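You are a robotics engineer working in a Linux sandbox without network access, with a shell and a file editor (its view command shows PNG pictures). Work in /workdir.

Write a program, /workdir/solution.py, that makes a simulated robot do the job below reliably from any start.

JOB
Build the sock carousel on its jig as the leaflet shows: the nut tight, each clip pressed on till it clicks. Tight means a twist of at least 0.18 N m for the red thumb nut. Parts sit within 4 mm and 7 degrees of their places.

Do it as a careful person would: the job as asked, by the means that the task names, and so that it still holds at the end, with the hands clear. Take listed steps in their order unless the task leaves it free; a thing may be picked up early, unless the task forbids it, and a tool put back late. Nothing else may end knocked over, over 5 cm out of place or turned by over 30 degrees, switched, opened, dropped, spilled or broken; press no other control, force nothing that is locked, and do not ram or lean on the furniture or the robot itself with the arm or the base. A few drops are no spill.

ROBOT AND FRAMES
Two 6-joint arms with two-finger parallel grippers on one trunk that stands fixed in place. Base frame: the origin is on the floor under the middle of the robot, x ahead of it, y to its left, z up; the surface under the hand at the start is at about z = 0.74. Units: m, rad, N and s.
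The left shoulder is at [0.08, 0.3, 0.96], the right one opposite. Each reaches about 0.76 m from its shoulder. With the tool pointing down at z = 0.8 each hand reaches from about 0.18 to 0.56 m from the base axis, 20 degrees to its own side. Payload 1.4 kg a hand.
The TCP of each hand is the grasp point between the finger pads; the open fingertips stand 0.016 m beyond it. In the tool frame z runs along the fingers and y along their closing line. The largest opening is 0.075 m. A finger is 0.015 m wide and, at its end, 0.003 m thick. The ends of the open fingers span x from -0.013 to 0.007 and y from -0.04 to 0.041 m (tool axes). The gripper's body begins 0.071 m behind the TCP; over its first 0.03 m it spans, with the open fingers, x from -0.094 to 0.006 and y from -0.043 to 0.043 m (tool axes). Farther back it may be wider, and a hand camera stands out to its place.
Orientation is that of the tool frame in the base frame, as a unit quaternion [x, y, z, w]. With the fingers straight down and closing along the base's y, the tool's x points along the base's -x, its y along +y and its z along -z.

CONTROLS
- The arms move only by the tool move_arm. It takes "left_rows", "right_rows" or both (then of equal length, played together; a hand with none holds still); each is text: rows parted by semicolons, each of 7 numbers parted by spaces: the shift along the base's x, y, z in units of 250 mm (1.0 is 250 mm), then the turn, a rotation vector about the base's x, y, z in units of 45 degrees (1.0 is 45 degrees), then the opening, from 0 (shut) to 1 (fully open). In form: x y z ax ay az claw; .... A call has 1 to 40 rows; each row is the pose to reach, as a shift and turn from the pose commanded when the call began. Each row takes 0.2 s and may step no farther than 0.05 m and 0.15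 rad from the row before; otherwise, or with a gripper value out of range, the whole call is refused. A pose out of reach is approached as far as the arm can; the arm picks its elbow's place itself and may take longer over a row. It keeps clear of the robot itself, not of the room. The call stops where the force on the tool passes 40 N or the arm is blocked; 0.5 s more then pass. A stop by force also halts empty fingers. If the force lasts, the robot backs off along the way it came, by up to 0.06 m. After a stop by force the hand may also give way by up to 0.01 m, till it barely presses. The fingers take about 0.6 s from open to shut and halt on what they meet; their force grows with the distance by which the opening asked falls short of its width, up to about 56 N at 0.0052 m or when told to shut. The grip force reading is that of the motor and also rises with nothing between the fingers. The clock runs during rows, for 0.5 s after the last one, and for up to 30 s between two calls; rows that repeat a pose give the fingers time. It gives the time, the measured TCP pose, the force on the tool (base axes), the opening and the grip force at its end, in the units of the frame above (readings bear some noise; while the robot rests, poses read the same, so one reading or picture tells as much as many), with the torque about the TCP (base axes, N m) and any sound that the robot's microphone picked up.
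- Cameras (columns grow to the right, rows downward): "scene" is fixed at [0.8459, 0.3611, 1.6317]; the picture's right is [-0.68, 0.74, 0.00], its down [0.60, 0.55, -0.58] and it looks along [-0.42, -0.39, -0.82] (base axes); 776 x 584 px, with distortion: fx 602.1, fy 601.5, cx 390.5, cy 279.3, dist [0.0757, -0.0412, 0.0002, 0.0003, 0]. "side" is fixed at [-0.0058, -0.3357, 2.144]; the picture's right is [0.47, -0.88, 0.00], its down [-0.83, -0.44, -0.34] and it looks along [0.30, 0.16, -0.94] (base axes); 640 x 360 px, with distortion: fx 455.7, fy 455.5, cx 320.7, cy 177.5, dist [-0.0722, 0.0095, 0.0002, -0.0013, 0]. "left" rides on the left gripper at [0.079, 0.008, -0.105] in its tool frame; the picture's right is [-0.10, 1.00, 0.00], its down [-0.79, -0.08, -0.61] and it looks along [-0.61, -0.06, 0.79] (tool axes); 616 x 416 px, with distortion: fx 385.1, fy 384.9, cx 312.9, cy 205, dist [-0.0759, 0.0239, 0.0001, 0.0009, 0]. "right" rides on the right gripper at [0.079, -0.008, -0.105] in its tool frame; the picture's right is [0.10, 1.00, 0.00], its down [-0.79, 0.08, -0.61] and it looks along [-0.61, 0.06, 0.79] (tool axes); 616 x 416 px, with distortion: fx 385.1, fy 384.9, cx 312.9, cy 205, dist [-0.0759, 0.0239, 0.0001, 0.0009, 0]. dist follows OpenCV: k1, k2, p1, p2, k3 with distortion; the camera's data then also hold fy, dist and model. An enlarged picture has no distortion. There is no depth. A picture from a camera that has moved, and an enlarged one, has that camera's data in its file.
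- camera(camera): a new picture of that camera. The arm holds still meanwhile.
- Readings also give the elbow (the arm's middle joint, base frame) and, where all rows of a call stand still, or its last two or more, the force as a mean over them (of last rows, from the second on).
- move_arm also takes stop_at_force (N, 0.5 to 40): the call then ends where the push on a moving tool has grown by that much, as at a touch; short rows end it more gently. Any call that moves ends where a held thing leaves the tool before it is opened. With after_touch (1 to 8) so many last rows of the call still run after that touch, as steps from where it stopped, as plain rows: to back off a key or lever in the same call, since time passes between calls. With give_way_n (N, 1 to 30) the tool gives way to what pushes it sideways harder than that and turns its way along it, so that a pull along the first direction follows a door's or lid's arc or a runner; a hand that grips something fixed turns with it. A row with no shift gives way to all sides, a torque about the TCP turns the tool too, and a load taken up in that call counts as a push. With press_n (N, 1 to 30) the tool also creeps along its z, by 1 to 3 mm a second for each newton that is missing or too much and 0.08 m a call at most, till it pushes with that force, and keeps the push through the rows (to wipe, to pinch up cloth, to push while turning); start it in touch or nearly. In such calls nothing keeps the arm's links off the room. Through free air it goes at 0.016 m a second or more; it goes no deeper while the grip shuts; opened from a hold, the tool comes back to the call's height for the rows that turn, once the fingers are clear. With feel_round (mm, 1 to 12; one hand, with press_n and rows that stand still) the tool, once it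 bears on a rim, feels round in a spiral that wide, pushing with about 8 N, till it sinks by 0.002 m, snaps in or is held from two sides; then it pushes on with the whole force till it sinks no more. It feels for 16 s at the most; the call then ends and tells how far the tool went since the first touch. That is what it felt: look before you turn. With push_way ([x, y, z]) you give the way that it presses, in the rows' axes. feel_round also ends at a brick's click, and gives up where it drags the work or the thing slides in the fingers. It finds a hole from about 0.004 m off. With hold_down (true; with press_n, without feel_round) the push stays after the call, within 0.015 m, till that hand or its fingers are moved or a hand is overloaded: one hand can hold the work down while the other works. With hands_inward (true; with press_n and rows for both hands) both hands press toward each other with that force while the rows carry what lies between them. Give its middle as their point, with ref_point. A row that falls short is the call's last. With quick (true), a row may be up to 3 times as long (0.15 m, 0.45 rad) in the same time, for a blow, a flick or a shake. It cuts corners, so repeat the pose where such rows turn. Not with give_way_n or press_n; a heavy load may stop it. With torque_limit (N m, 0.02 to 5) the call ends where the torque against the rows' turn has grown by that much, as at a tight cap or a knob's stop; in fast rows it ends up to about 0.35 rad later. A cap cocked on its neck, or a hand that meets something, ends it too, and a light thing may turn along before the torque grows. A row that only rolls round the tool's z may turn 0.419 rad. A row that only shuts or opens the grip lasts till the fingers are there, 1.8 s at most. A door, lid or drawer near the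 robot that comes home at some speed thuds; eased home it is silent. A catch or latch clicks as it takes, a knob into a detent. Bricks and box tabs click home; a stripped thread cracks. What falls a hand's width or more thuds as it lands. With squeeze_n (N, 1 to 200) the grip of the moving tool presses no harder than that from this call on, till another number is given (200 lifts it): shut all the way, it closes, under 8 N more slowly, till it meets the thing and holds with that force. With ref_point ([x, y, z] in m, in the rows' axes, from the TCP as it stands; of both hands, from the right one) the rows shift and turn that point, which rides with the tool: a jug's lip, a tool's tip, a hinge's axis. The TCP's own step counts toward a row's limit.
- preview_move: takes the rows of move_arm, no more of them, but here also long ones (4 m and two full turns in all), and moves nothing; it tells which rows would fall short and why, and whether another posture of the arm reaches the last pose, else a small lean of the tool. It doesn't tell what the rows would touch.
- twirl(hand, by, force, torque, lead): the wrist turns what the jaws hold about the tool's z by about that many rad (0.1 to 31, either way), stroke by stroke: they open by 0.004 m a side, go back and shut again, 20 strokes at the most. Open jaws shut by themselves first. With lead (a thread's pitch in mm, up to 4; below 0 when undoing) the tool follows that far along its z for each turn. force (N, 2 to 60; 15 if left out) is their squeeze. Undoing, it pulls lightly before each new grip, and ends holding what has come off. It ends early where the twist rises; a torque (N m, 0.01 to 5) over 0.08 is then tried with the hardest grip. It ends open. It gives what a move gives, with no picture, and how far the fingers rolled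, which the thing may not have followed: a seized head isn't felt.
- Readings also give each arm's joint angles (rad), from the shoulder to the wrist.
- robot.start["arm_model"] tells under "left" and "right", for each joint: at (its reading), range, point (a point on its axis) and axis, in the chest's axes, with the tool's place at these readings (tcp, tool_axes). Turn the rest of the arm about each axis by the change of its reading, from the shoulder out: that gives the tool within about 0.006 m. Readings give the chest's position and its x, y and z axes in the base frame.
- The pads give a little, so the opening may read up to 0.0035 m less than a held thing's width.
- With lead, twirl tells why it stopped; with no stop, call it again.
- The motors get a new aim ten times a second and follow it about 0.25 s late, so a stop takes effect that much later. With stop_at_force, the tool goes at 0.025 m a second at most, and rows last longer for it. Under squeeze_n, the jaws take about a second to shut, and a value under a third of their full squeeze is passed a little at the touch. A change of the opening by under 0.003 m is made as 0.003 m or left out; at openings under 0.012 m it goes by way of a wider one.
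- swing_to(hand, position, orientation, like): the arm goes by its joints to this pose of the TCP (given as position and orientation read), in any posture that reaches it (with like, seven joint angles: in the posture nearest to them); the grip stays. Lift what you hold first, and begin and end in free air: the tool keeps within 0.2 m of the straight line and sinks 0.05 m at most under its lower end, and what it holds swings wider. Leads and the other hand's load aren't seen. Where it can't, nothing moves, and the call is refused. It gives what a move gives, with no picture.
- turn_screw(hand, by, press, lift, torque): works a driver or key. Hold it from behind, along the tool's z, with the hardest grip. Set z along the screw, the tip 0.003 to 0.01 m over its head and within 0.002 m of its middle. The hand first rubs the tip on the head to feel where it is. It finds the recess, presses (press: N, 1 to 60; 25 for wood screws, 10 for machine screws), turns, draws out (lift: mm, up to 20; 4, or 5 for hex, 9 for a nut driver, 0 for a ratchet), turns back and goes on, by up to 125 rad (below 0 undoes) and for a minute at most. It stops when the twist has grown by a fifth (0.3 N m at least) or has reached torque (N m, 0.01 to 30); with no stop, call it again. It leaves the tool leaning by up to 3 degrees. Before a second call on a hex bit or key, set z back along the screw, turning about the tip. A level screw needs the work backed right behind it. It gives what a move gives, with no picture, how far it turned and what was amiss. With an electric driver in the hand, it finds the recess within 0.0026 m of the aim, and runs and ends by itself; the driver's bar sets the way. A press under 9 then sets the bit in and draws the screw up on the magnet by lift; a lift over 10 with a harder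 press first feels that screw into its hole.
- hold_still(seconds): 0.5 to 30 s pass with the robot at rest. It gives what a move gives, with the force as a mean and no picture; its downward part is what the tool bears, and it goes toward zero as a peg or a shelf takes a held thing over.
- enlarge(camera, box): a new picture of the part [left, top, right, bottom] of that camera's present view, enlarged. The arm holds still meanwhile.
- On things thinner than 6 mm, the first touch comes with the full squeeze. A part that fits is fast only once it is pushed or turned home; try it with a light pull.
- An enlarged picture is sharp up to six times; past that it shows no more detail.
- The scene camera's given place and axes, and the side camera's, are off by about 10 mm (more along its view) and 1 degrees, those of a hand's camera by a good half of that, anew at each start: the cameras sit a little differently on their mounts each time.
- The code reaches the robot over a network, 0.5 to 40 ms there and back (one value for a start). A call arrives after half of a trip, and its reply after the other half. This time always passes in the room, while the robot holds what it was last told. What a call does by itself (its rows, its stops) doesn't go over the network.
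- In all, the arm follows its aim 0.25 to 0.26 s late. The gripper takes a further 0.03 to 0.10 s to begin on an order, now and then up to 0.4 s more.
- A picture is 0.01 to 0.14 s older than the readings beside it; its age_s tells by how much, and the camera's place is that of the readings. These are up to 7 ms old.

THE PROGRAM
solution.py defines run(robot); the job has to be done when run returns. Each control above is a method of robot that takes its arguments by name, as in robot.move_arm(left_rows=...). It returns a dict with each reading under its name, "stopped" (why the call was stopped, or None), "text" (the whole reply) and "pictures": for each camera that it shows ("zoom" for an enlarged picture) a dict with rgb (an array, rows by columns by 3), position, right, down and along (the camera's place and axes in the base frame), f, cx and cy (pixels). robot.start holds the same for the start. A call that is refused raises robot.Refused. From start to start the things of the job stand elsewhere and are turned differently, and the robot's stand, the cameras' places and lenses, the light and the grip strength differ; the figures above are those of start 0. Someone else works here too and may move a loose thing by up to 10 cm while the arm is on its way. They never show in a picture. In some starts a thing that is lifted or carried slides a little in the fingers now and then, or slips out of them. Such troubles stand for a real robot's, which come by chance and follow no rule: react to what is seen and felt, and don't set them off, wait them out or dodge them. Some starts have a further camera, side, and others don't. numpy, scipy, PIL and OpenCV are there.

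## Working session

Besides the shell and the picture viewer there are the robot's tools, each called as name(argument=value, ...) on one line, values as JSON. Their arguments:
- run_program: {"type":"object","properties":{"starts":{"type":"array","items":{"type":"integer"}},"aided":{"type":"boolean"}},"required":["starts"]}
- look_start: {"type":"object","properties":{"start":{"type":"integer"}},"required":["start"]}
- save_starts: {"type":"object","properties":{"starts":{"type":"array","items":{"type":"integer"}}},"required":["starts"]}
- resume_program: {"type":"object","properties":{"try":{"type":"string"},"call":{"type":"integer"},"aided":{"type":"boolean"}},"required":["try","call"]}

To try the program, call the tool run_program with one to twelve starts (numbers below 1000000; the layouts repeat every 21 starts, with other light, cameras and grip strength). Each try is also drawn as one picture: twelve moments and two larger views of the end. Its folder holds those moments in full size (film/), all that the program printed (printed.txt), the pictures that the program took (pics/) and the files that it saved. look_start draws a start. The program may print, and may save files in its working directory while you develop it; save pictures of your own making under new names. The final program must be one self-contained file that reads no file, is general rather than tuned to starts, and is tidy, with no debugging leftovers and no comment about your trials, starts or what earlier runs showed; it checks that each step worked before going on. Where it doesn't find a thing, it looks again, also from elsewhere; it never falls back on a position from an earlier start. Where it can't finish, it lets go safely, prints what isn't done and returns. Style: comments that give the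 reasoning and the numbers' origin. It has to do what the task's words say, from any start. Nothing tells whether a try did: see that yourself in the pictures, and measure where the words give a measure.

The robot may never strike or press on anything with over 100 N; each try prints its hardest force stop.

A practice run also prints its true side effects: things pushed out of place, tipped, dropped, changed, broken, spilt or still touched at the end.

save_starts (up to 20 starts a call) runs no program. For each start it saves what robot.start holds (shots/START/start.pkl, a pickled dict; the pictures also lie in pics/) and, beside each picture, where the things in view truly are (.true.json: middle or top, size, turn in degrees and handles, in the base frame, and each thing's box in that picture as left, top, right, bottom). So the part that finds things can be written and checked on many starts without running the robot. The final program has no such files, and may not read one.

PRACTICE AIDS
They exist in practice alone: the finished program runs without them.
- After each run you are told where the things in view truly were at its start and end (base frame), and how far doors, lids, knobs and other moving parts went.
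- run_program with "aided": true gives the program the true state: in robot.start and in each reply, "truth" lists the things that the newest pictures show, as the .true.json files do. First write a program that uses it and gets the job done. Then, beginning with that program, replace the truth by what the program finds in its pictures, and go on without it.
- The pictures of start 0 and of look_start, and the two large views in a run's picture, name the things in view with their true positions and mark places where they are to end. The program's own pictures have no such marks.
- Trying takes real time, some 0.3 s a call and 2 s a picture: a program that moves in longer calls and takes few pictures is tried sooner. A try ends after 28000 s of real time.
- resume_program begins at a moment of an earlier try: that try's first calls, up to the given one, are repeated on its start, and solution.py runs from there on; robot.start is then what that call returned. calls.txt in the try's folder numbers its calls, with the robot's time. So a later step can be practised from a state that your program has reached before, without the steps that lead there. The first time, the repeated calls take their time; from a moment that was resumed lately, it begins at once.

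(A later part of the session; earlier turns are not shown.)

```bash
cd /workdir; cat src/10_base.py src/20_shape.py src/30_view.py src/40_arm.py
```

```text
from types import SimpleNamespace

import cv2
import numpy as np
from scipy.spatial import ConvexHull
from scipy.spatial.transform import Rotation

MM = 0.001
DEG = np.pi / 180
X, Y, Z = np.eye(3)


# ---------------------------------------------------------------- poses (4 x 4 matrices)

def rot(vector):
    return cv2.Rodrigues(np.asarray(vector, float))[0]


def rotvec(matrix):
    return Rotation.from_matrix(matrix[:3, :3]).as_rotvec()


def pose(position=(0, 0, 0), rotation=None):
    t = np.eye(4)
    t[:3, 3] = position
    if rotation is not None:
        t[:3, :3] = rotation
    return t


def shift(x=0.0, y=0.0, z=0.0):
    return pose((x, y, z))


def turn(axis, angle):
    return pose(rotation=rot(np.asarray(axis) * angle))


def inv(t):
    return pose(-t[:3, :3].T @ t[:3, 3], t[:3, :3].T)


def apply(t, points):
    return np.asarray(points) @ t[:3, :3].T + t[:3, 3]


def twist(v):
    """The pose made of a shift v[:3] and a rotation vector v[3:]."""
    return pose(v[:3], rot(v[3:]))


def untwist(t):
    return np.r_[t[:3, 3], rotvec(t)]


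def nudge(t, v):
    """t shifted by v[:3] and turned about its own origin by v[3:], both in the outer axes."""
    return pose(t[:3, 3] + v[:3], rot(v[3:]) @ t[:3, :3])


def gap(a, b):
    """The nudge that takes pose a to pose b."""
    return np.r_[b[:3, 3] - a[:3, 3], rotvec(b[:3, :3] @ a[:3, :3].T)]


def unit(v):
    return v / max(np.linalg.norm(v), 1e-12)


def norm(v):
    return float(np.linalg.norm(v))


def wrap(angle, period=2 * np.pi):
    return (angle + period / 2) % period - period / 2


def heading(v):
    return np.arctan2(v[1], v[0])


def angle_between(a, b):
    return np.arccos(np.clip(unit(a) @ unit(b), -1, 1))


# ---------------------------------------------------------------- shapes

class Shape:
    """A rigid thing made of convex pieces, with the edges that a picture of it shows.

    A piece is a cloud of corners. A mark is a closed line drawn on a face (the mouth of a
    hole), given with that face's normal."""

    def __init__(self, pieces, marks=()):
        self.corners, self.planes = [], []
        edges, normals, sharp = [], [], []
        count = 0
        for piece in pieces:
            hull = ConvexHull(piece)
            self.planes.append(np.unique(hull.equations.round(7), axis=0))
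            for i, face in enumerate(hull.simplices):
                for k, j in enumerate(hull.neighbors[i]):
                    bend = hull.equations[i, :3] @ hull.equations[j, :3]
                    if j > i and bend < 0.99999:
                        edges.append(np.delete(face, k) + count)
                        normals.append(hull.equations[[i, j], :3])
                        sharp.append(bend < np.cos(35 * DEG))
            self.corners.append(piece)
            count += len(piece)
        self.pieces = list(self.corners)
        for line, normal in marks:
            for i in range(len(line)):
                edges.append([count + i, count + (i + 1) % len(line)])
                normals.append([normal, normal])
                sharp.append(True)
            self.corners.append(line)
            count += len(line)
        self.corners = np.vstack(self.corners)
        self.edges, self.normals, self.sharp = np.array(edges), np.array(normals), np.array(sharp)

    def hides(self, eye, points, margin=0.0):
        """Which points lie behind or within the shape as seen from eye (all in its frame)."""
        hidden = np.zeros(len(points), bool)
        rays = points - eye
        for planes in self.planes:
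            out = planes[:, :3] @ eye + planes[:, 3] - margin
            rate = rays @ planes[:, :3].T
            cut = -out / np.where(np.abs(rate) < 1e-12, 1e-12, rate)
            enter = np.where(rate < 0, cut, 0).max(axis=1)
            leave = np.where(rate >= 0, cut, 1).min(axis=1)
            hidden |= enter < np.minimum(leave, 1)
        return hidden


def circle(radius, z, x=0.0, y=0.0, n=20):
    a = np.arange(n) * 2 * np.pi / n
    return np.c_[x + radius * np.cos(a), y + radius * np.sin(a), np.full(n, z)] * MM


def post(radius, z0, z1, x=0.0, y=0.0, n=20, chamfer=0.0):
    rings = [circle(radius, z0, x, y, n), circle(radius, z1 - chamfer, x, y, n)]
    return np.vstack(rings + ([circle(radius - chamfer, z1, x, y, n)] if chamfer else []))


def prism(outline, z0, z1):
    return np.array([(x, y, z) for z in (z0, z1) for x, y in outline], float) * MM


def block(x0, x1, y0, y1, z0, z1):
    return prism([(x0, y0), (x1, y0), (x1, y1), (x0, y1)], z0, z1)


# ---------------------------------------------------------------- pictures and edge fitting

class View:
    """A picture without distortion. The camera's frame has x right, y down, z along the view."""

    def __init__(self, picture, camera=None):
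        self.camera, self.q, self.terms = camera, None, None
        self.rgb = np.ascontiguousarray(picture["rgb"])
        self.f, self.centre = picture["f"], np.array([picture["cx"], picture["cy"]])
        if "dist" in picture:
            k = np.array([[self.f, 0, self.centre[0]], [0, picture["fy"], self.centre[1]], [0, 0, 1]])
            even = k.copy()
            even[1, 1] = self.f
            maps = cv2.initUndistortRectifyMap(k, np.array(picture["dist"], float), None, even,
                                               self.rgb.shape[1::-1], cv2.CV_32FC1)
            self.rgb = cv2.remap(self.rgb, *maps, cv2.INTER_CUBIC, borderMode=cv2.BORDER_REPLICATE)
        axes = np.array([picture["right"], picture["down"], picture["along"]]).T
        self.given = pose(picture["position"], Rotation.from_matrix(axes).as_matrix())
        self.pose = self.given
        self.size = np.array(self.rgb.shape[1::-1])
        # On a log scale an edge is as strong in shadow as in light. Colour counts more than
        # brightness, since shadows have edges in brightness alone.
        r, g, b = np.log(cv2.GaussianBlur(self.rgb.astype(np.float32), (0, 0), 0.8) + 12).transpose(2, 0, 1)
        self.tones = np.dstack([(r + g + b) / 3, 1.2 * (r - g), 0.9 * (r + g) / 2 - 0.9 * b])

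    def without_picture(self):
        return SimpleNamespace(camera=self.camera, q=self.q, terms=self.terms, given=self.given)

    def pixels(self, points):
        """Pixels of points given in the camera's frame."""
        return points[..., :2] / np.maximum(points[..., 2:], 1e-3) * self.f + self.centre

    def project(self, points):
        return self.pixels(apply(inv(self.pose), points))

    def inside(self, uv, margin=0):
        return np.all((uv >= margin) & (uv <= self.size - 1 - margin), axis=-1)

    def rays(self, uv):
        xy = (np.asarray(uv, float) - self.centre) / self.f
        return np.concatenate([xy, np.ones_like(xy[..., :1])], axis=-1) @ self.pose[:3, :3].T

    def on_level(self, uv, z):
        rays = self.rays(uv)
        return self.pose[:3, 3] + rays * (z - self.pose[2, 3]) / rays[..., 2:]


def sample(image, uv):
    uv = np.asarray(uv, np.float32)
    flat = uv.reshape(len(uv), -1, 2)
    out = cv2.remap(image, flat[..., 0], flat[..., 1], cv2.INTER_LINEAR, borderMode=cv2.BORDER_REPLICATE)
    return out.reshape(uv.shape[:-1] + image.shape[2:])


class Edges:
    """Points on the visible edges of a shape, and the steps in the picture that lie near them.

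    seen is the shape's pose in the camera's frame; blockers are (shape, pose in that frame,
    margin) of things that may stand in the way."""

    def __init__(self, view, shape, seen, blockers=(), spacing=5.0):
        self.view = view
        eye = inv(seen)[:3, 3]
        a, b = shape.corners[shape.edges].transpose(1, 0, 2)
        facing = np.einsum("ekj,ej->ek", shape.normals, eye - a) > 0
        outline = facing[:, 0] != facing[:, 1]
        shown = np.flatnonzero(outline | (shape.sharp & facing.any(axis=1)))
        ua, ub = view.pixels(apply(seen, a[shown])), view.pixels(apply(seen, b[shown]))
        ends = np.cumsum(np.minimum(np.linalg.norm(ub - ua, axis=1), 2000.0))
        at = np.arange(spacing / 2, ends[-1], spacing)
        k = np.searchsorted(ends, at)
        starts = np.r_[0, ends[:-1]]
        share = (at - starts[k]) / (ends[k] - starts[k])
        edge = shown[k]
        points = a[edge] + share[:, None] * (b - a)[edge]
        along = (ub - ua)[k] / np.linalg.norm((ub - ua)[k], axis=1, keepdims=True)
        keep = view.inside(view.pixels(apply(seen, points)), 4)
        keep[keep] = ~shape.hides(eye, points[keep], -0.08 * MM)
        for other, where, margin in blockers:
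            back = inv(where)
            keep[keep] = ~other.hides(back[:3, 3], apply(back @ seen, points[keep]), margin)
        self.edge, self.share, self.points = edge[keep], share[keep], points[keep]
        self.outline = outline[self.edge]
        self.along = along[keep]
        self.across = self.along[:, ::-1] * [-1, 1]
        self.uv = view.pixels(apply(seen, self.points))

    def __len__(self):
        return len(self.points)

    def search(self, reach, image=None):
        """Finds the three strongest steps within reach pixels across each point's edge."""
        image = self.view.tones if image is None else image
        steps = np.arange(-reach - 2, reach + 3)
        uv = (self.uv[:, None, None] + steps[:, None, None] * self.across[:, None, None]
              + np.array([-1.5, 0, 1.5])[:, None] * self.along[:, None, None])
        strip = sample(image, uv).mean(axis=2)
        slope = np.linalg.norm(strip[:, 2:] - strip[:, :-2], axis=2)
        before, here, after = slope[:, :-2], slope[:, 1:-1], slope[:, 2:]
        peaks = np.where((here >= before) & (here > after), here, 0)
        best = np.argsort(-peaks, axis=1)[:, :3]
        before, here, after, peaks = (np.take_along_axis(v, best, 1) for v in (before, here, after, peaks))
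        fine = np.clip(0.5 * (after - before) / np.maximum(2 * here - before - after, 1e-9), -0.5, 0.5)
        self.found = (self.uv * self.across).sum(axis=1)[:, None] + best - reach + fine
        # Grain makes steps of up to about 0.03; one of 0.15 is a sure edge.
        self.strength = np.clip((peaks - 0.03) / 0.12, 0, 1)
        return self

    def offsets(self, seen):
        return (self.view.pixels(apply(seen, self.points)) * self.across).sum(axis=1)

    def match(self, seen, width):
        """Each point's distance to its likeliest step, and the weight that it deserves."""
        miss = self.found - self.offsets(seen)[:, None]
        weight = self.strength / (1 + (miss / width) ** 2) ** 2
        best = weight.argmax(axis=1)[:, None]
        return np.take_along_axis(miss, best, 1)[:, 0], np.take_along_axis(weight, best, 1)[:, 0]

    def best_shift(self, reach):
        """The shift in the picture, up to reach pixels, that lays most points on steps."""
        coarse = max(1, int(reach / 20))
        image = cv2.GaussianBlur(self.view.tones, (0, 0), 0.8 * coarse)
        dx, dy = (cv2.Sobel(image, -1, *d) * coarse / 4 for d in ((1, 0), (0, 1)))
        steps = np.arange(-reach, reach + 1, coarse)
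        shifts = np.stack(np.meshgrid(steps, steps), -1).reshape(-1, 2)
        pick = slice(None, None, max(1, len(self) // 250))
        uv = self.uv[pick, None] + shifts
        nx, ny = self.across[pick].T[:, :, None, None]
        gx, gy = sample(dx, uv), sample(dy, uv)
        fit = np.linalg.norm(gx * nx + gy * ny, axis=2) - 0.7 * np.linalg.norm(gx * ny - gy * nx, axis=2)
        score = (np.clip(fit, -0.05, 0.2) * self.view.inside(uv)).mean(axis=0)
        return shifts[score.argmax()], score.max() / 0.2


def fit_edges(targets, spread, schedule=(12, 6, 3), start=None):
    """Finds the parameters that lay shapes on the edges of pictures.

    A target is (view, shape, place, blockers), where place(v) is the shape's pose in the
    camera's frame for parameters v. spread is the standard deviation of each parameter before
    the pictures were seen, or their covariance. schedule lists the search widths in pixels.
    Returns v, its covariance and, for each target, the share of edge points that were matched."""
    spread = np.asarray(spread, float)
    prior = np.linalg.inv(spread) if spread.ndim == 2 else np.diag(spread ** -2)
    v = np.zeros(len(prior)) if start is None else np.array(start, float)
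    steps = np.eye(len(v)) * 1e-5
    info, scores = prior, [0.0] * len(targets)
    for reach in schedule:
        sets = []
        for k, (view, shape, place, blockers) in enumerate(targets):
            seen = place(v)
            edges = Edges(view, shape, seen, blockers(v) if callable(blockers) else blockers)
            scores[k] = 0.0
            if len(edges) >= 8:
                here = edges.offsets(seen)
                rates = np.array([edges.offsets(place(v + s)) - here for s in steps]).T * 1e5
                sets.append((k, edges.search(reach), place, rates))
        for width in np.maximum(reach * np.array([0.7, 0.5, 0.35, 0.25]), 0.9):
            info, pull = prior.copy(), -prior @ v
            for k, edges, place, rates in sets:
                miss, weight = edges.match(place(v), width)
                scores[k] = float(weight.mean())
                # Neighbouring points share their errors: they count as good to 1.5 widths each.
                weight = weight / (1.5 * width) ** 2
                info += rates.T @ (rates * weight[:, None])
                pull += rates.T @ (miss * weight)
            v = v + np.linalg.solve(info, pull)
    return v, np.linalg.inv(info), scores


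# ---------------------------------------------------------------- the arms and their calibration

SIDE = {"left": 1, "right": -1}
# Joint ranges, link lengths and offsets are those of robot.start["arm_model"].
LOW = np.array([-2.583, -1.536, 0.035, -1.536, 0.035, -2.059])
HIGH = np.array([3.019, 2.059, 3.054, 1.536, 3.107, 2.059])
UPRIGHT = np.array([0, 0, 1, 1, 1, 0]) * np.pi / 2
UPPER_ARM, FOREARM, FOREARM_KINK = 0.264, np.hypot(0.245, 0.06), np.arctan2(0.06, 0.245)
WRIST, TOOL_LENGTH, TOOL_OFFSET = 0.074, 0.1663, 0.044
DOWN = np.diag([-1.0, 1.0, -1.0])
# A hand's camera in its tool frame, as the pictures' data give it.
MOUNT = {"left": twist(np.array([78.75, 7.95, -105.1, -495.8, -547.0, 1602.3]) * MM),
         "right": twist(np.array([79.4, -8.1, -104.8, -534.2, -484.0, 1415.9]) * MM)}


def arm_base(hand):
    return np.array([0.06, 0.3 * SIDE[hand], 0.96])


def chain(hand, q):
    """The tool's pose, and a point on each joint's axis and that axis, at joint angles q."""
    s = SIDE[hand]
    out = np.array([np.cos(q[0]), -s * np.sin(q[0]), 0])
    side = np.array([-out[1], out[0], 0])

    def lean(angle):
        return np.sin(angle) * out + np.cos(angle) * Z

    pitch = q[1] + q[2] + q[3]
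    ahead, wrist_axis = lean(pitch), lean(pitch - np.pi / 2)
    shoulder = arm_base(hand) + 0.02 * out
    elbow = shoulder + UPPER_ARM * lean(q[1])
    knuckle = elbow + FOREARM * lean(q[1] + q[2] - FOREARM_KINK)
    wrist = knuckle + WRIST * ahead
    swing, roll = s * (q[4] - np.pi / 2), -s * q[5]
    z = np.cos(swing) * ahead + np.sin(swing) * side
    across = np.cos(swing) * side - np.sin(swing) * ahead
    x = -np.cos(roll) * wrist_axis + np.sin(roll) * across
    y = np.sin(roll) * wrist_axis + np.cos(roll) * across
    tool = pose(wrist + TOOL_LENGTH * z + TOOL_OFFSET * x, np.array([x, y, z]).T)
    return (tool, np.array([arm_base(hand), shoulder, elbow, knuckle, wrist, wrist]),
            np.array([-s * Z, side, side, side, s * wrist_axis, -s * z]))


def forward(hand, q):
    return chain(hand, q)[0]


def inverse(hand, tool):
    """The joint angles for a tool pose, elbow up; None where the arm is too short."""
    s = SIDE[hand]
    x, z = tool[:3, 0], tool[:3, 2]
    wrist = tool[:3, 3] - TOOL_LENGTH * z - TOOL_OFFSET * x - arm_base(hand)
    azimuth = heading(wrist)
    out = np.array([np.cos(azimuth), np.sin(azimuth), 0])
    side = np.array([-out[1], out[0], 0])
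    pitch = wrap(np.arctan2(z @ out, z[2]) - np.pi) + np.pi
    r, h = wrist @ out - 0.02 - WRIST * np.sin(pitch), wrist[2] - WRIST * np.cos(pitch)
    d = np.hypot(r, h)
    if not 0.05 < d < UPPER_ARM + FOREARM:
        return None
    shoulder = np.arctan2(r, h) - np.arccos((UPPER_ARM ** 2 + d * d - FOREARM ** 2) / (2 * UPPER_ARM * d))
    elbow = np.arccos((d * d - UPPER_ARM ** 2 - FOREARM ** 2) / (2 * UPPER_ARM * FOREARM)) + FOREARM_KINK
    swing = np.arcsin(np.clip(z @ side, -1, 1))
    ahead = np.sin(pitch) * out + np.cos(pitch) * Z
    wrist_axis = np.sin(pitch) * Z - np.cos(pitch) * out
    roll = np.arctan2(x @ (np.cos(swing) * side - np.sin(swing) * ahead), -x @ wrist_axis)
    return np.array([-s * azimuth, shoulder, elbow, pitch - shoulder - elbow, np.pi / 2 + s * swing, -s * roll])


def jacobian(hand, q, point=None):
    """How a point that rides on the tool shifts, and the tool turns, for each joint."""
    tool, points, axes = chain(hand, q)
    return np.vstack([np.cross(axes, (tool[:3, 3] if point is None else point) - points).T, axes.T])


def gravity(hand, q):
    """The joints' torques from the arm's own weight, with masses guessed from its size."""
    tool, points, axes = chain(hand, q)
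    centres = np.array([points[0], *((points[1:4] + points[2:5]) / 2), points[5], apply(tool, [-0.044, 0, -0.09])])
    masses = np.triu(np.tile([0, 1.4, 1.0, 0.45, 0.4, 0.7], (6, 1)))
    lever = masses @ centres - masses.sum(axis=1)[:, None] * points
    return 9.81 * (lever[:, 0] * axes[:, 1] - lever[:, 1] * axes[:, 0])


def cross_matrix(v):
    return np.array([[0, -v[2], v[1]], [v[2], 0, -v[0]], [-v[1], v[0], 0]])


def moved_with(origin, point):
    """The nudge at point that goes with a nudge of a rigid body at origin."""
    m = np.eye(6)
    m[:3, 3:] = -cross_matrix(point - origin)
    return m


def both(rotation):
    return np.kron(np.eye(2), rotation[:3, :3])


class Calibration:
    """Where the joints, the cameras and the jig truly are, fitted to all pictures of the jig.

    A joint's true angle is its reading plus five terms: an offset, a sag with the load, a slack
    that the load takes up, a slack that trails the last motion, and a scale error."""

    JOINT_MEAN = np.array([[0, 0, 0, 0, 0, 0], [0, 0.02, 0, 0.4, 0.2, 0], [0, 0, 0, 0, 0.1, 0],
                           [-0.13, -0.02, 0, -0.02, -0.08, -0.25], [0, 0, 0, 0, 0, 0]]) * DEG
    JOINT_SPREAD = np.array([[1.2, 1, 1, 3.5, 2, 4], [0.01, 0.05, 0.1, 0.4, 0.4, 0.01],
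                             [0.01, 0.01, 0.01, 0.1, 0.1, 0.01], [0.06, 0.03, 0.05, 0.05, 0.05, 0.15],
                             [0.3, 0.3, 0.3, 0.3, 0.3, 0.15]]) * DEG
    # What these terms leave unexplained in one posture, as joint angles.
    LEFT_OVER = np.array([0.08, 0.06, 0.06, 0.1, 0.1, 0.15]) * DEG
    SLOTS = {"left": slice(0, 36), "right": slice(36, 72), "scene": slice(72, 78), "side": slice(78, 84),
             "jig": slice(84, 90)}

    def __init__(self):
        hand_mean = np.r_[self.JOINT_MEAN.ravel(), np.zeros(6)]
        hand_spread = np.r_[self.JOINT_SPREAD.ravel(), [5 * MM] * 3, [0.6 * DEG] * 3]
        fixed_spread = [10 * MM, 10 * MM, 20 * MM] + [1 * DEG] * 3
        self.mean = np.r_[hand_mean, hand_mean, np.zeros(18)]
        # The jig stands level on the table; its place on it is open.
        self.spread = np.r_[hand_spread, hand_spread, fixed_spread, fixed_spread,
                            0.05, 0.05, 1.5 * MM, 1e-4, 1e-4, 1.0]
        self.x = self.mean.copy()
        self.covariance = np.diag(self.spread ** 2)
        self.jig_guess = np.eye(4)
        self.sightings = []

    @property
    def jig(self):
        return nudge(self.jig_guess, self.x[self.SLOTS["jig"]])

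    @staticmethod
    def terms(hand, q, trail):
        load = gravity(hand, q)
        return np.array([np.ones(6), load, np.tanh(load / 0.05), trail, q - UPRIGHT])

    def error(self, hand, terms):
        return (self.x[self.SLOTS[hand]][:30].reshape(5, 6) * terms).sum(axis=0)

    def true_joints(self, hand, q, trail=np.zeros(6)):
        return q + self.error(hand, self.terms(hand, q, trail))

    def read_joints(self, hand, q):
        """The readings at which the joints truly stand at q."""
        guess = 2 * q - self.true_joints(hand, q)
        return guess + q - self.true_joints(hand, guess)

    def mount(self, camera):
        error = twist(self.x[self.SLOTS[camera]][-6:])
        return MOUNT[camera] @ error if camera in MOUNT else error

    def camera(self, view):
        if view.camera in MOUNT:
            return forward(view.camera, view.q + self.error(view.camera, view.terms)) @ self.mount(view.camera)
        return view.given @ self.mount(view.camera)

    def predict(self, view, thing):
        """The pose of the jig or of the camera's own hand in the camera's frame, how it changes
        with the unknowns, and the covariance that the model leaves unexplained."""
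        camera = self.camera(view)
        rates, noise = np.zeros((6, len(self.x))), np.diag([0.2 * MM] * 3 + [0.05 * DEG] * 3) ** 2
        seen = inv(camera) @ self.jig if thing == "jig" else inv(self.mount(view.camera))
        slot = self.SLOTS[view.camera]
        rates[:, slot.stop - 6:slot.stop] = -moved_with(np.zeros(3), seen[:3, 3])
        if thing == "jig":
            rates[:, self.SLOTS["jig"]] = both(camera.T)
            if view.camera in MOUNT:
                joints = -both(camera.T) @ jacobian(view.camera, view.q, self.jig[:3, 3])
                rates[:, slot.start:slot.start + 30] = np.tile(joints, 5) * view.terms.ravel()
                noise += joints @ np.diag(self.LEFT_OVER ** 2) @ joints.T
        return seen, rates, noise

    def add(self, view, thing, seen, covariance):
        self.sightings.append((view.without_picture(), thing, seen, covariance))
        for _ in range(3 if len(self.sightings) < 20 else 1):
            info = np.diag(self.spread ** -2)
            pull = info @ (self.mean - self.x)
            for view, thing, seen, covariance in self.sightings:
                expected, rates, noise = self.predict(view, thing)
                miss = gap(expected, seen)
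                weight = np.linalg.inv(covariance + noise)
                # A sighting that stays far from the rest is a wrong match: it counts for less.
                unsure = covariance + noise + rates @ self.covariance @ rates.T
                weight /= 1 + (miss @ np.linalg.solve(unsure, miss) / 25) ** 2
                info += rates.T @ weight @ rates
                pull += rates.T @ weight @ miss
            self.x += np.linalg.solve(info, pull)
        self.covariance = np.linalg.inv(info)
```

```bash
cd /workdir; cat xl.py; cat dev.py; cat cal1.py; cat kin3.py | head -90; cat ba1.py | head -80
```

```text
# small helper library for experiments
import numpy as np,pickle,time
from scipy.spatial.transform import Rotation as Rot
np.set_printoptions(precision=4,suppress=True,linewidth=170)
DOWN=np.diag([-1.,1,-1])
def rz(a): return Rot.from_rotvec([0,0,a]).as_matrix()
def rv(v): return Rot.from_rotvec(v).as_matrix()
def lg(R): return Rot.from_matrix(R).as_rotvec()
def ori(yaw=0,tilt=0,roll=0):
    return rz(np.radians(yaw))@rv([0,-np.radians(tilt),0])@rv([np.radians(roll),0,0])@DOWN
class X:
    def __init__(s,robot):
        s.r=robot;s.last=robot.start;s.claw={h:robot.start[h+'_grip_width']/.075 for h in('left','right')};s.log=[]
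    def pose(s,h): return np.array(s.last[h+'_position']),Rot.from_quat(s.last[h+'_orientation']).as_matrix()
    def rows(s,h,dp,dr,claw=None,step=.03,rs=.12,hold=0):
        n=int(max(1,np.ceil(np.linalg.norm(dp)/step),np.ceil(np.linalg.norm(dr)/rs)))
        if claw is not None: s.claw[h]=claw
        c=min(1,max(0,s.claw[h]))
        return ';'.join(' '.join(f'{v:.6f}' for v in [*(np.array(dp)*min(k,n)/n/.25),*(np.array(dr)*min(k,n)/n/(np.pi/4)),c]) for k in range(1,n+1+hold))
    def by(s,h,dp=(0,0,0),dr=(0,0,0),claw=None,step=.03,rs=.12,hold=0,**kw):
        s.last=s.r.move_arm(**{h+'_rows':s.rows(h,dp,dr,claw,step,rs,hold)},**kw)
        if s.last['stopped']: print('STOPPED',s.last['stopped'])
        return s.last
    def to(s,h,p,R=None,n=1,**kw):
        for i in range(n):
            p0,R0=s.pose(h)
            s.by(h,np.array(p)-p0,lg(R@R0.T) if R is not None else (0,0,0),**kw)
        p0,R0=s.pose(h)
        return p0-p,np.degrees(lg(R0@R.T)) if R is not None else None
    def pic(s,cam,box=None,tag=''):
        r=s.r.camera(camera=cam) if box is None else s.r.enlarge(camera=cam,box=[int(b) for b in box])
        p=r['pictures'][cam if box is None else 'zoom']
        s.log.append(dict(tag=tag,cam=cam,box=box,pic=dict(p),read={k:v for k,v in s.last.items() if k!='pictures'},truth=r.get('truth')))
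        return p
    def save(s): pickle.dump(s.log,open('log.pkl','wb'))

LO=np.array([-2.583,-1.536,.035,-1.536,.035,-2.059]);HI=np.array([3.019,2.059,3.054,1.536,3.107,2.059])
Q0=np.array([0,0,np.pi/2,np.pi/2,np.pi/2,0])
def chain(h):
    s=1 if h=='left' else -1
    pts=np.array([[.06,.3*s,.92],[.08,.3*s,.96],[.08,.3*s,1.224],[.325,.3*s,1.284],[.3645,.3*s,1.21],[.325,.3*s,1.1747]])
    ax=np.array([[0,0,-s],[0,1,0],[0,1,0],[0,1,0],[s,0,0],[0,0,s]],float)
    return pts,ax,np.array([.281,.3*s,1.0437])
def fk(h,q,full=False):
    pts,ax,t=chain(h);R=np.eye(3);p=np.zeros(3);P=[];A=[]
    for o,a,d in zip(pts,ax,np.array(q)-Q0):
        P.append(R@o+p);A.append(R@a);Rj=rv(a*d);p=p+R@(o-Rj@o);R=R@Rj
    return (R@t+p,R@DOWN,np.array(P),np.array(A)) if full else (R@t+p,R@DOWN)
def ik(h,p,R):
    s=1 if h=='left' else -1
    z=R[:,2];W=np.array(p)-.1663*z-.044*R[:,0]-[.06,.3*s,.96]
    az=np.arctan2(W[1],W[0]);e=np.array([np.cos(az),np.sin(az),0]);n=np.array([-e[1],e[0],0])
    pitch=np.arctan2(-z[2],z@e)
    u=np.array([np.cos(pitch),-np.sin(pitch)]);w=np.array([W@e-.02,W[2]])-.074*u
    L1,L2=.264,np.hypot(.245,.06);d=np.linalg.norm(w)
    if d>L1+L2 or d<.05: return None
    up=np.arctan2(w[0],w[1]);q2=up-np.arccos((L1*L1+d*d-L2*L2)/(2*L1*d))
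    q3=np.pi-np.arccos((L1*L1+L2*L2-d*d)/(2*L1*L2))+np.arctan2(.06,.245)
    q4=pitch+np.pi/2-q2-q3;q5=np.pi/2+s*np.arcsin(z@n)
    q=np.array([-s*az,q2,q3,q4,q5,0.]);R5=fk(h,q)[1];x=R5.T@R[:,0];q[5]=-s*np.arctan2(x[1],x[0])
    return q
def ok(h,p,R,m=.05):
    q=ik(h,p,R);return q is not None and np.all(q>LO+m) and np.all(q<HI-m) and q[2]>.45
def q6(r,h): return np.delete(r[h+'_joint angles'],2)
def ray(c,uv):
    import cv2
    K=np.array([[c['f'],0,c['cx']],[0,c.get('fy',c['f']),c['cy']],[0,0,1]])
    xy=cv2.undistortPoints(np.array(uv,float).reshape(-1,1,2),K,np.array(c.get('dist',[0]*5),float)).reshape(-1,2)
    return xy[:,:1]*c['right']+xy[:,1:]*c['down']+c['along']
def onz(c,uv,z):
    d=ray(c,uv);return c['position']+d*((z-c['position'][2])/d[:,2:])
def proj(c,P):
    d=P-np.array(c['position']);z=d@np.array(c['along']);x=d@np.array(c['right'])/z;y=d@np.array(c['down'])/z
    k1,k2,p1,p2,k3=c.get('dist',[0]*5);r2=x*x+y*y;g=1+k1*r2+k2*r2*r2
    u=x*g+2*p1*x*y+p2*(r2+2*x*x);v=y*g+p1*(r2+2*y*y)+2*p2*x*y
    return np.stack([u*c['f']+c['cx'],v*c.get('fy',c['f'])+c['cy']],-1)
def jmove(x,h,p,R):
    # follow the straight line in joint space as Cartesian rows
    qa=q6(x.last,h);qb=ik(h,p,R);p0,R0=x.pose(h)
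    n=max(1,int(np.abs(qb-qa).max()/.06)+1)
    while True:
        ps=[fk(h,qa+(qb-qa)*k/n) for k in range(n+1)]
        if all(np.linalg.norm(a[0]-b[0])<.045 and np.linalg.norm(lg(a[1]@b[1].T))<.14 for a,b in zip(ps,ps[1:])): break
        n+=1
    for k in range(0,n,38):
        p0,R0=ps[k]
        rows=';'.join(' '.join(f'{v:.6f}' for v in [*((a-p0)/.25),*(lg(b@R0.T)/(np.pi/4)),min(1,x.claw[h])]) for a,b in ps[k+1:k+39])
        x.last=x.r.move_arm(**{h+'_rows':rows})
        if x.last['stopped']: print('STOPPED',x.last['stopped'])
    return min(a[0][2] for a in ps)
from core import *
import pickle
from PIL import Image
np.set_printoptions(precision=3,suppress=True,linewidth=170)
def draw(view,items,scale=1,box=None):
    im=cv2.resize(view.rgb,None,fx=scale,fy=scale,interpolation=cv2.INTER_CUBIC)
    for it in items:
        shape,seen=it[:2];bl=it[2] if len(it)>2 else ();col=it[3] if len(it)>3 else (255,0,255)
        e=Edges(view,shape,seen,bl,spacing=4/scale)
        for u in (e.uv+.5)*scale-.5: cv2.circle(im,(int(round(u[0]*16)),int(round(u[1]*16))),10,col,-1,cv2.LINE_AA,4)
    if box is not None: im=im[int(box[1]*scale):int(box[3]*scale),int(box[0]*scale):int(box[2]*scale)]
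    return im
def grid(ims,out,cols=3,w=None,labels=None):
    if w: ims=[cv2.resize(i,(w,int(i.shape[0]*w/i.shape[1])),interpolation=cv2.INTER_AREA if w<i.shape[1] else cv2.INTER_CUBIC) for i in ims]
    H=max(i.shape[0] for i in ims);W=max(i.shape[1] for i in ims);rows=-(-len(ims)//cols)
    M=np.zeros((rows*H,cols*W,3),np.uint8)
    for k,i in enumerate(ims):
        y,x=k//cols*H,k%cols*W;M[y:y+i.shape[0],x:x+i.shape[1]]=i
        cv2.putText(M,str(labels[k] if labels else k),(x+4,y+16),0,.5,(255,255,0),1,cv2.LINE_AA)
    Image.fromarray(M).save(out)
def loadpic(path):
    import json
    d=json.load(open(path+'.json'));d['rgb']=np.array(Image.open(path+'.png').convert('RGB'));return d
def tcp(r,h): return pose(r[h+'_position'],Rotation.from_quat(r[h+'_orientation']).as_matrix())
def ba(items,make,G,free,iters=4,reach=4,prior=(.004,.004,.01,.06,.06,.06),gsig=2.):
    """items: list of dict(views=[(view,Tcam_from_group,blockers)],S=pose); make(g)->list of shapes' (pieces,marks)"""
    G=dict(G)
    for it in range(iters):
        defs=make(G);shapes=[Shape(*d) for d in defs]
        def corners(g): return [np.vstack(list(d[0])+[m[0] for m in d[1]]) for d in make(g)]
        c0=corners(G);dc=[[(b-a)/1e-3 for a,b in zip(c0,corners({**G,k:G[k]+1e-3}))] for k in free]
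        H=np.eye(len(free))/gsig**2;b=np.zeros(len(free));back=[];sc=[]
        for item in items:
            S=item['S'];A=[];B=[];r=[];w=[]
            for v,T,bl in item['views']:
                for si,sh in enumerate(shapes):
                    e=Edges(v,sh,T@S,bl,3.)
                    if len(e)<8: continue
                    e.search(reach+1);miss,ww=e.match(T@S,max(.8,reach/3));o=e.offsets(T@S)
                    A.append(np.array([e.offsets(T@nudge(S,s))-o for s in np.eye(6)*1e-6]).T*1e6)
                    p0=e.points;cols=[]
                    for d in dc:
                        dd=d[si][sh.edges[e.edge]];e.points=p0+1e-2*(dd[:,0]*(1-e.share[:,None])+dd[:,1]*e.share[:,None]);cols.append((e.offsets(T@S)-o)*100)
                    B.append(np.array(cols).T);r.append(miss);w.append(ww)
            A,B,r,w=np.vstack(A),np.vstack(B),np.concatenate(r),np.concatenate(w);item['score']=w.mean();sc.append(w.mean())
            Hi=np.linalg.inv(A.T@(A*w[:,None])+np.diag(np.array(item.get('prior',prior))**-2.));AB=A.T@(B*w[:,None]);ar=A.T@(r*w)
            H+=B.T@(B*w[:,None])-AB.T@Hi@AB;b+=B.T@(r*w)-AB.T@Hi@ar;back.append((Hi,AB,ar))
        d=np.linalg.solve(H,b)
        for k,x in zip(free,d): G[k]+=x
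        for item,(Hi,AB,ar) in zip(items,back): item['S']=nudge(item['S'],Hi@(ar-AB@d))
    print('score',np.round(np.mean(sc),3),{k:round(float(v),2) for k,v in G.items()})
    return G
from ba1 import *
import xl,time
def views(path):
    L=pickle.load(open(path,'rb'));prev={};V=[]
    for l in L:
        h=l['cam'];v=View(l['pic'],h);v.tag=l['tag'];v.read=l['read']
        if h in MOUNT:
            v.q=inverse(h,v.given@inv(MOUNT[h]));q0,tr=prev.get(h,(v.q,np.zeros(6)));tr=np.clip(tr+(v.q-q0)/.003,-1,1);prev[h]=(v.q,tr)
            v.terms=Calibration.terms(h,v.q,tr)
        V.append(v)
    return V
if __name__=='__main__':
  for h in SIDE:
    q=LOW+(HIGH-LOW)*np.random.uniform(.3,.7,6);print(np.abs(forward(h,q)-pose(*xl.fk(h,q))).max(),np.abs(inverse(h,forward(h,q))-q).max(),np.abs(chain(h,q)[2]-xl.fk(h,q,True)[3]).max())
  data=pickle.load(open('kin1.pkl','rb'));G0=pickle.load(open('G.pkl','rb'));G0.update(pin_c=0,stud_h=34.3,stud_c=.0)
  for scale in(.98,.985,.99,.995):
   G={k:v*scale for k,v in G0.items()};HUB,RING=hubshape(G),ringshape(G)
   for st in(0,8):
    V=[v for v in views(f'runs/004_start{st}/log.pkl') if v.tag=='cal'];D=data[st,'right'][0]+data[st,'left'][0]
    cal=Calibration();J=data[st,'right'][2];cal.jig_guess=pose((*J[:2,3],.82),rot(Z*heading(J[:3,0])));t=time.time();err=[]
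    for v,d in zip(V,D):
        S=d['S'].copy();S[:3,3]*=scale
        err.append(gap(cal.predict(v,'jig')[0],S));cal.add(v,'jig',S,d['C'])
    r=np.array([gap(cal.predict(s[0],'jig')[0],s[2]) for s in cal.sightings])
    print(scale,st,'rms',np.sqrt((r**2).mean(0))*np.r_[[1e3]*3,[57.3]*3],cal.jig[:3,3],round(time.time()-t,1))
    if scale==.99:
        pickle.dump(cal,open(f'cal{st}.pkl','wb'));print(np.round(np.linalg.norm(np.array(err)[:,:3],axis=1)*1e3,1))
        for h in SIDE: x=cal.x[cal.SLOTS[h]];print(np.round(x[:30].reshape(5,6)/DEG,2).tolist(),x[30:33]*1e3,np.sqrt(np.diag(cal.covariance))[cal.SLOTS[h]][30:33]*1e3)
from cal1 import *
from scipy.optimize import least_squares
cal=pickle.load(open('cal0.pkl','rb'));parts=pickle.load(open('parts.pkl','rb'))
truth={'arm':(.434,.199,.75),'nut':(.516,.119,.748),'yel':(.316,-.515,.746),'blue':(.453,-.486,.748)}
def fkx(h,q,geo):
    pts,ax,t=xl.chain(h);T=np.eye(4)
    for j in range(6):
        T=T@pose(pts[j])@twist(geo[j])@turn(ax[j],q[j]-UPRIGHT[j])@pose(-pts[j])
    return T@pose(t,DOWN)
for h in SIDE:
  S=[(s[0],s[2]) for s in cal.sightings if s[0].camera==h]
  P=[(k,v,Sx,mid) for k in truth for v,Sx,mid,sc in parts[k+'_s'] if v.camera==h]
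  for name in('plain','base xyz','base 6','links xyz','all'):
    g=np.full((6,6),1e-7)
    if name!='plain': g[0,:3]=.015
    if name in('base 6','all'): g[0,3:]=.01
    if name in('links xyz','all'): g[1:,:3]=.005
    if name=='all': g[1:,3:]=.01
    sig=np.r_[Calibration.JOINT_SPREAD.ravel(),[.005]*3,[.01]*3,.02,.02,.005,1e-5,1e-5,.1,g.ravel()]
    mean=np.r_[Calibration.JOINT_MEAN.ravel(),np.zeros(48)];fr=np.flatnonzero(sig>2e-4)
    def full(y): x=mean.copy();x[fr]+=y*sig[fr];return x
    def res(x):
        cam=lambda v:fkx(h,v.q+(x[:30].reshape(5,6)*v.terms).sum(0),x[42:].reshape(6,6))@MOUNT[h]@twist(x[30:36])
        J=nudge(cal.jig,x[36:42])
        return np.array([gap(inv(cam(v))@J,s) for v,s in S]),np.array([apply(cam(v)@s,mid)-truth[k] for k,v,s,mid in P])
    def f(y):
        a,b=res(full(y));return np.r_[(a/([.0006]*3+[.0025]*3)).ravel(),b.ravel()/.0008,y]
    r=least_squares(f,np.zeros(len(fr)),max_nfev=5);x=full(r.x);a,b=res(x)
    print(h,name,'cost',round(r.cost),np.sqrt((a**2).mean(0))*np.r_[[1e3]*3,[57.3]*3],np.sqrt((b**2).mean(0))*1e3,'jig',nudge(cal.jig,x[36:42])[:3,3],round(heading(nudge(cal.jig,x[36:42])[:3,0])/DEG,2),'\n   off',x[:6]/DEG,'mount',x[30:33]*1e3)
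    if name!='plain': print('   ',np.round(x[42:].reshape(6,6)*np.r_[[1e3]*3,[57.3]*3],1)[:1 if name[0]=='b' else 6,:3 if 'xyz' in name else 6].tolist())
from dev import *
import time
G=dict(pin_r=21.5,pin_rad=3.,pin_h=10.,pin_c=.7,apex=14.5,wx=30.,wy=10.2,wh=7.,plate=30.,plate_t=8.,stud=4.,stud_h=37.,stud_c=.8,rin=68.,rout=130.,ring_t=12.,ring_z=0.,floor=8.)
def jig_parts(g):
    P=[post(g['plate'],-g['plate_t'],0,n=40),post(g['stud'],0,g['stud_h'],chamfer=g['stud_c'])]
    for k in range(5):
        P.append(apply(turn(Z,k*72*DEG),post(g['pin_rad'],0,g['pin_h'],g['pin_r'],chamfer=g['pin_c'],n=16)))
        P.append(apply(turn(Z,(k*72+36)*DEG),prism([(g['apex'],0),(g['wx'],g['wy']),(g['wx'],-g['wy'])],0,g['wh'])))
    return P
def hubshape(g): return Shape(jig_parts(g))
def ringshape(g): return Shape([post(g['rout'],g['ring_z']-g['ring_t'],g['ring_z'],n=96)],[(circle(g['rin'],g['ring_z'],n=64),Z)])
def fingers(w):
    P=[]
    for s in(1,-1):
        pts=[(7,0,16),(-5,0,16),(7,3,16),(-5,3,16),(7,0,-60),(7,25,-60),(-94,0,-71),(-94,25,-71),(7,0,-71),(7,25,-71)]
        P.append(np.array([(x,s*(y+w/2),z) for x,y,z in pts])*MM)
    P.append(block(-94,10,-60,60,-100,-62))
    return Shape(P)
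F75=fingers(75)
if __name__=='__main__':
  HUB,RING=hubshape(G),ringshape(G);out={}
  for st,J in((0,pose((.472,-.118,.822),rot(Z*.5*DEG))),(8,pose((.4202,-.128,.822)))):
    L=pickle.load(open(f'runs/004_start{st}/log.pkl','rb'));ims=[];res=[]
    v=View([l for l in L if l['tag']=='jig'][0]['pic']);best=None
    for yaw in range(0,72,6):
        J1=J@turn(Z,yaw*DEG);e=Edges(v,HUB,inv(v.pose)@J1);d,sc=e.best_shift(40)
        if best is None or sc>best[0]: best=sc,J1,d
    sc,J,d=best;J[:3,3]=v.on_level(v.project(J[:3,3])+d,.822)
    pl=lambda x:inv(v.pose)@nudge(J,x)
    x,_,s=fit_edges([(v,HUB,pl,()),(v,RING,pl,())],[.01,.01,.02,.02,.02,.1],(20,10,5,3));J=nudge(J,x);print(st,untwist(J),s)
    for i,l in enumerate(L):
        if l['tag']=='leaf': continue
        t=time.time();v=View(l['pic']);h=l['cam']
        bl=[(F75,inv(v.pose)@tcp(l['read'],h),.002)] if h!='scene' else []
        if l['tag']=='hub': S=res[-1][1]
        else:
            S=inv(v.pose)@J
            if h!='scene':
                e=Edges(v,HUB,S,bl,2.5);d,sc=e.best_shift(50);a=unit(S[:3,3]);b=unit(np.r_[(v.pixels(S[:3,3])+d-v.centre)/v.f,1]);S=pose(rotation=rot(np.cross(a,b)))@S
        pl=lambda x:nudge(S,x)
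        x,C,s=fit_edges([(v,HUB,pl,bl),(v,RING,pl,bl+[])],[.004,.004,.01,.06,.06,.06],(14,10,6,4,3))
        S=nudge(S,x);res.append((i,S,s))
        if len(ims)<6 and i%7==3: ims.append(draw(v,[(HUB,S,bl),(RING,S,bl)]))
    print(np.round([r[2] for r in res],2).T,time.time()-t)
    out[st]=(J,res);grid(ims,f'v/a{st}.png',3,616)
  pickle.dump(out,open('ba1.pkl','wb'))
```

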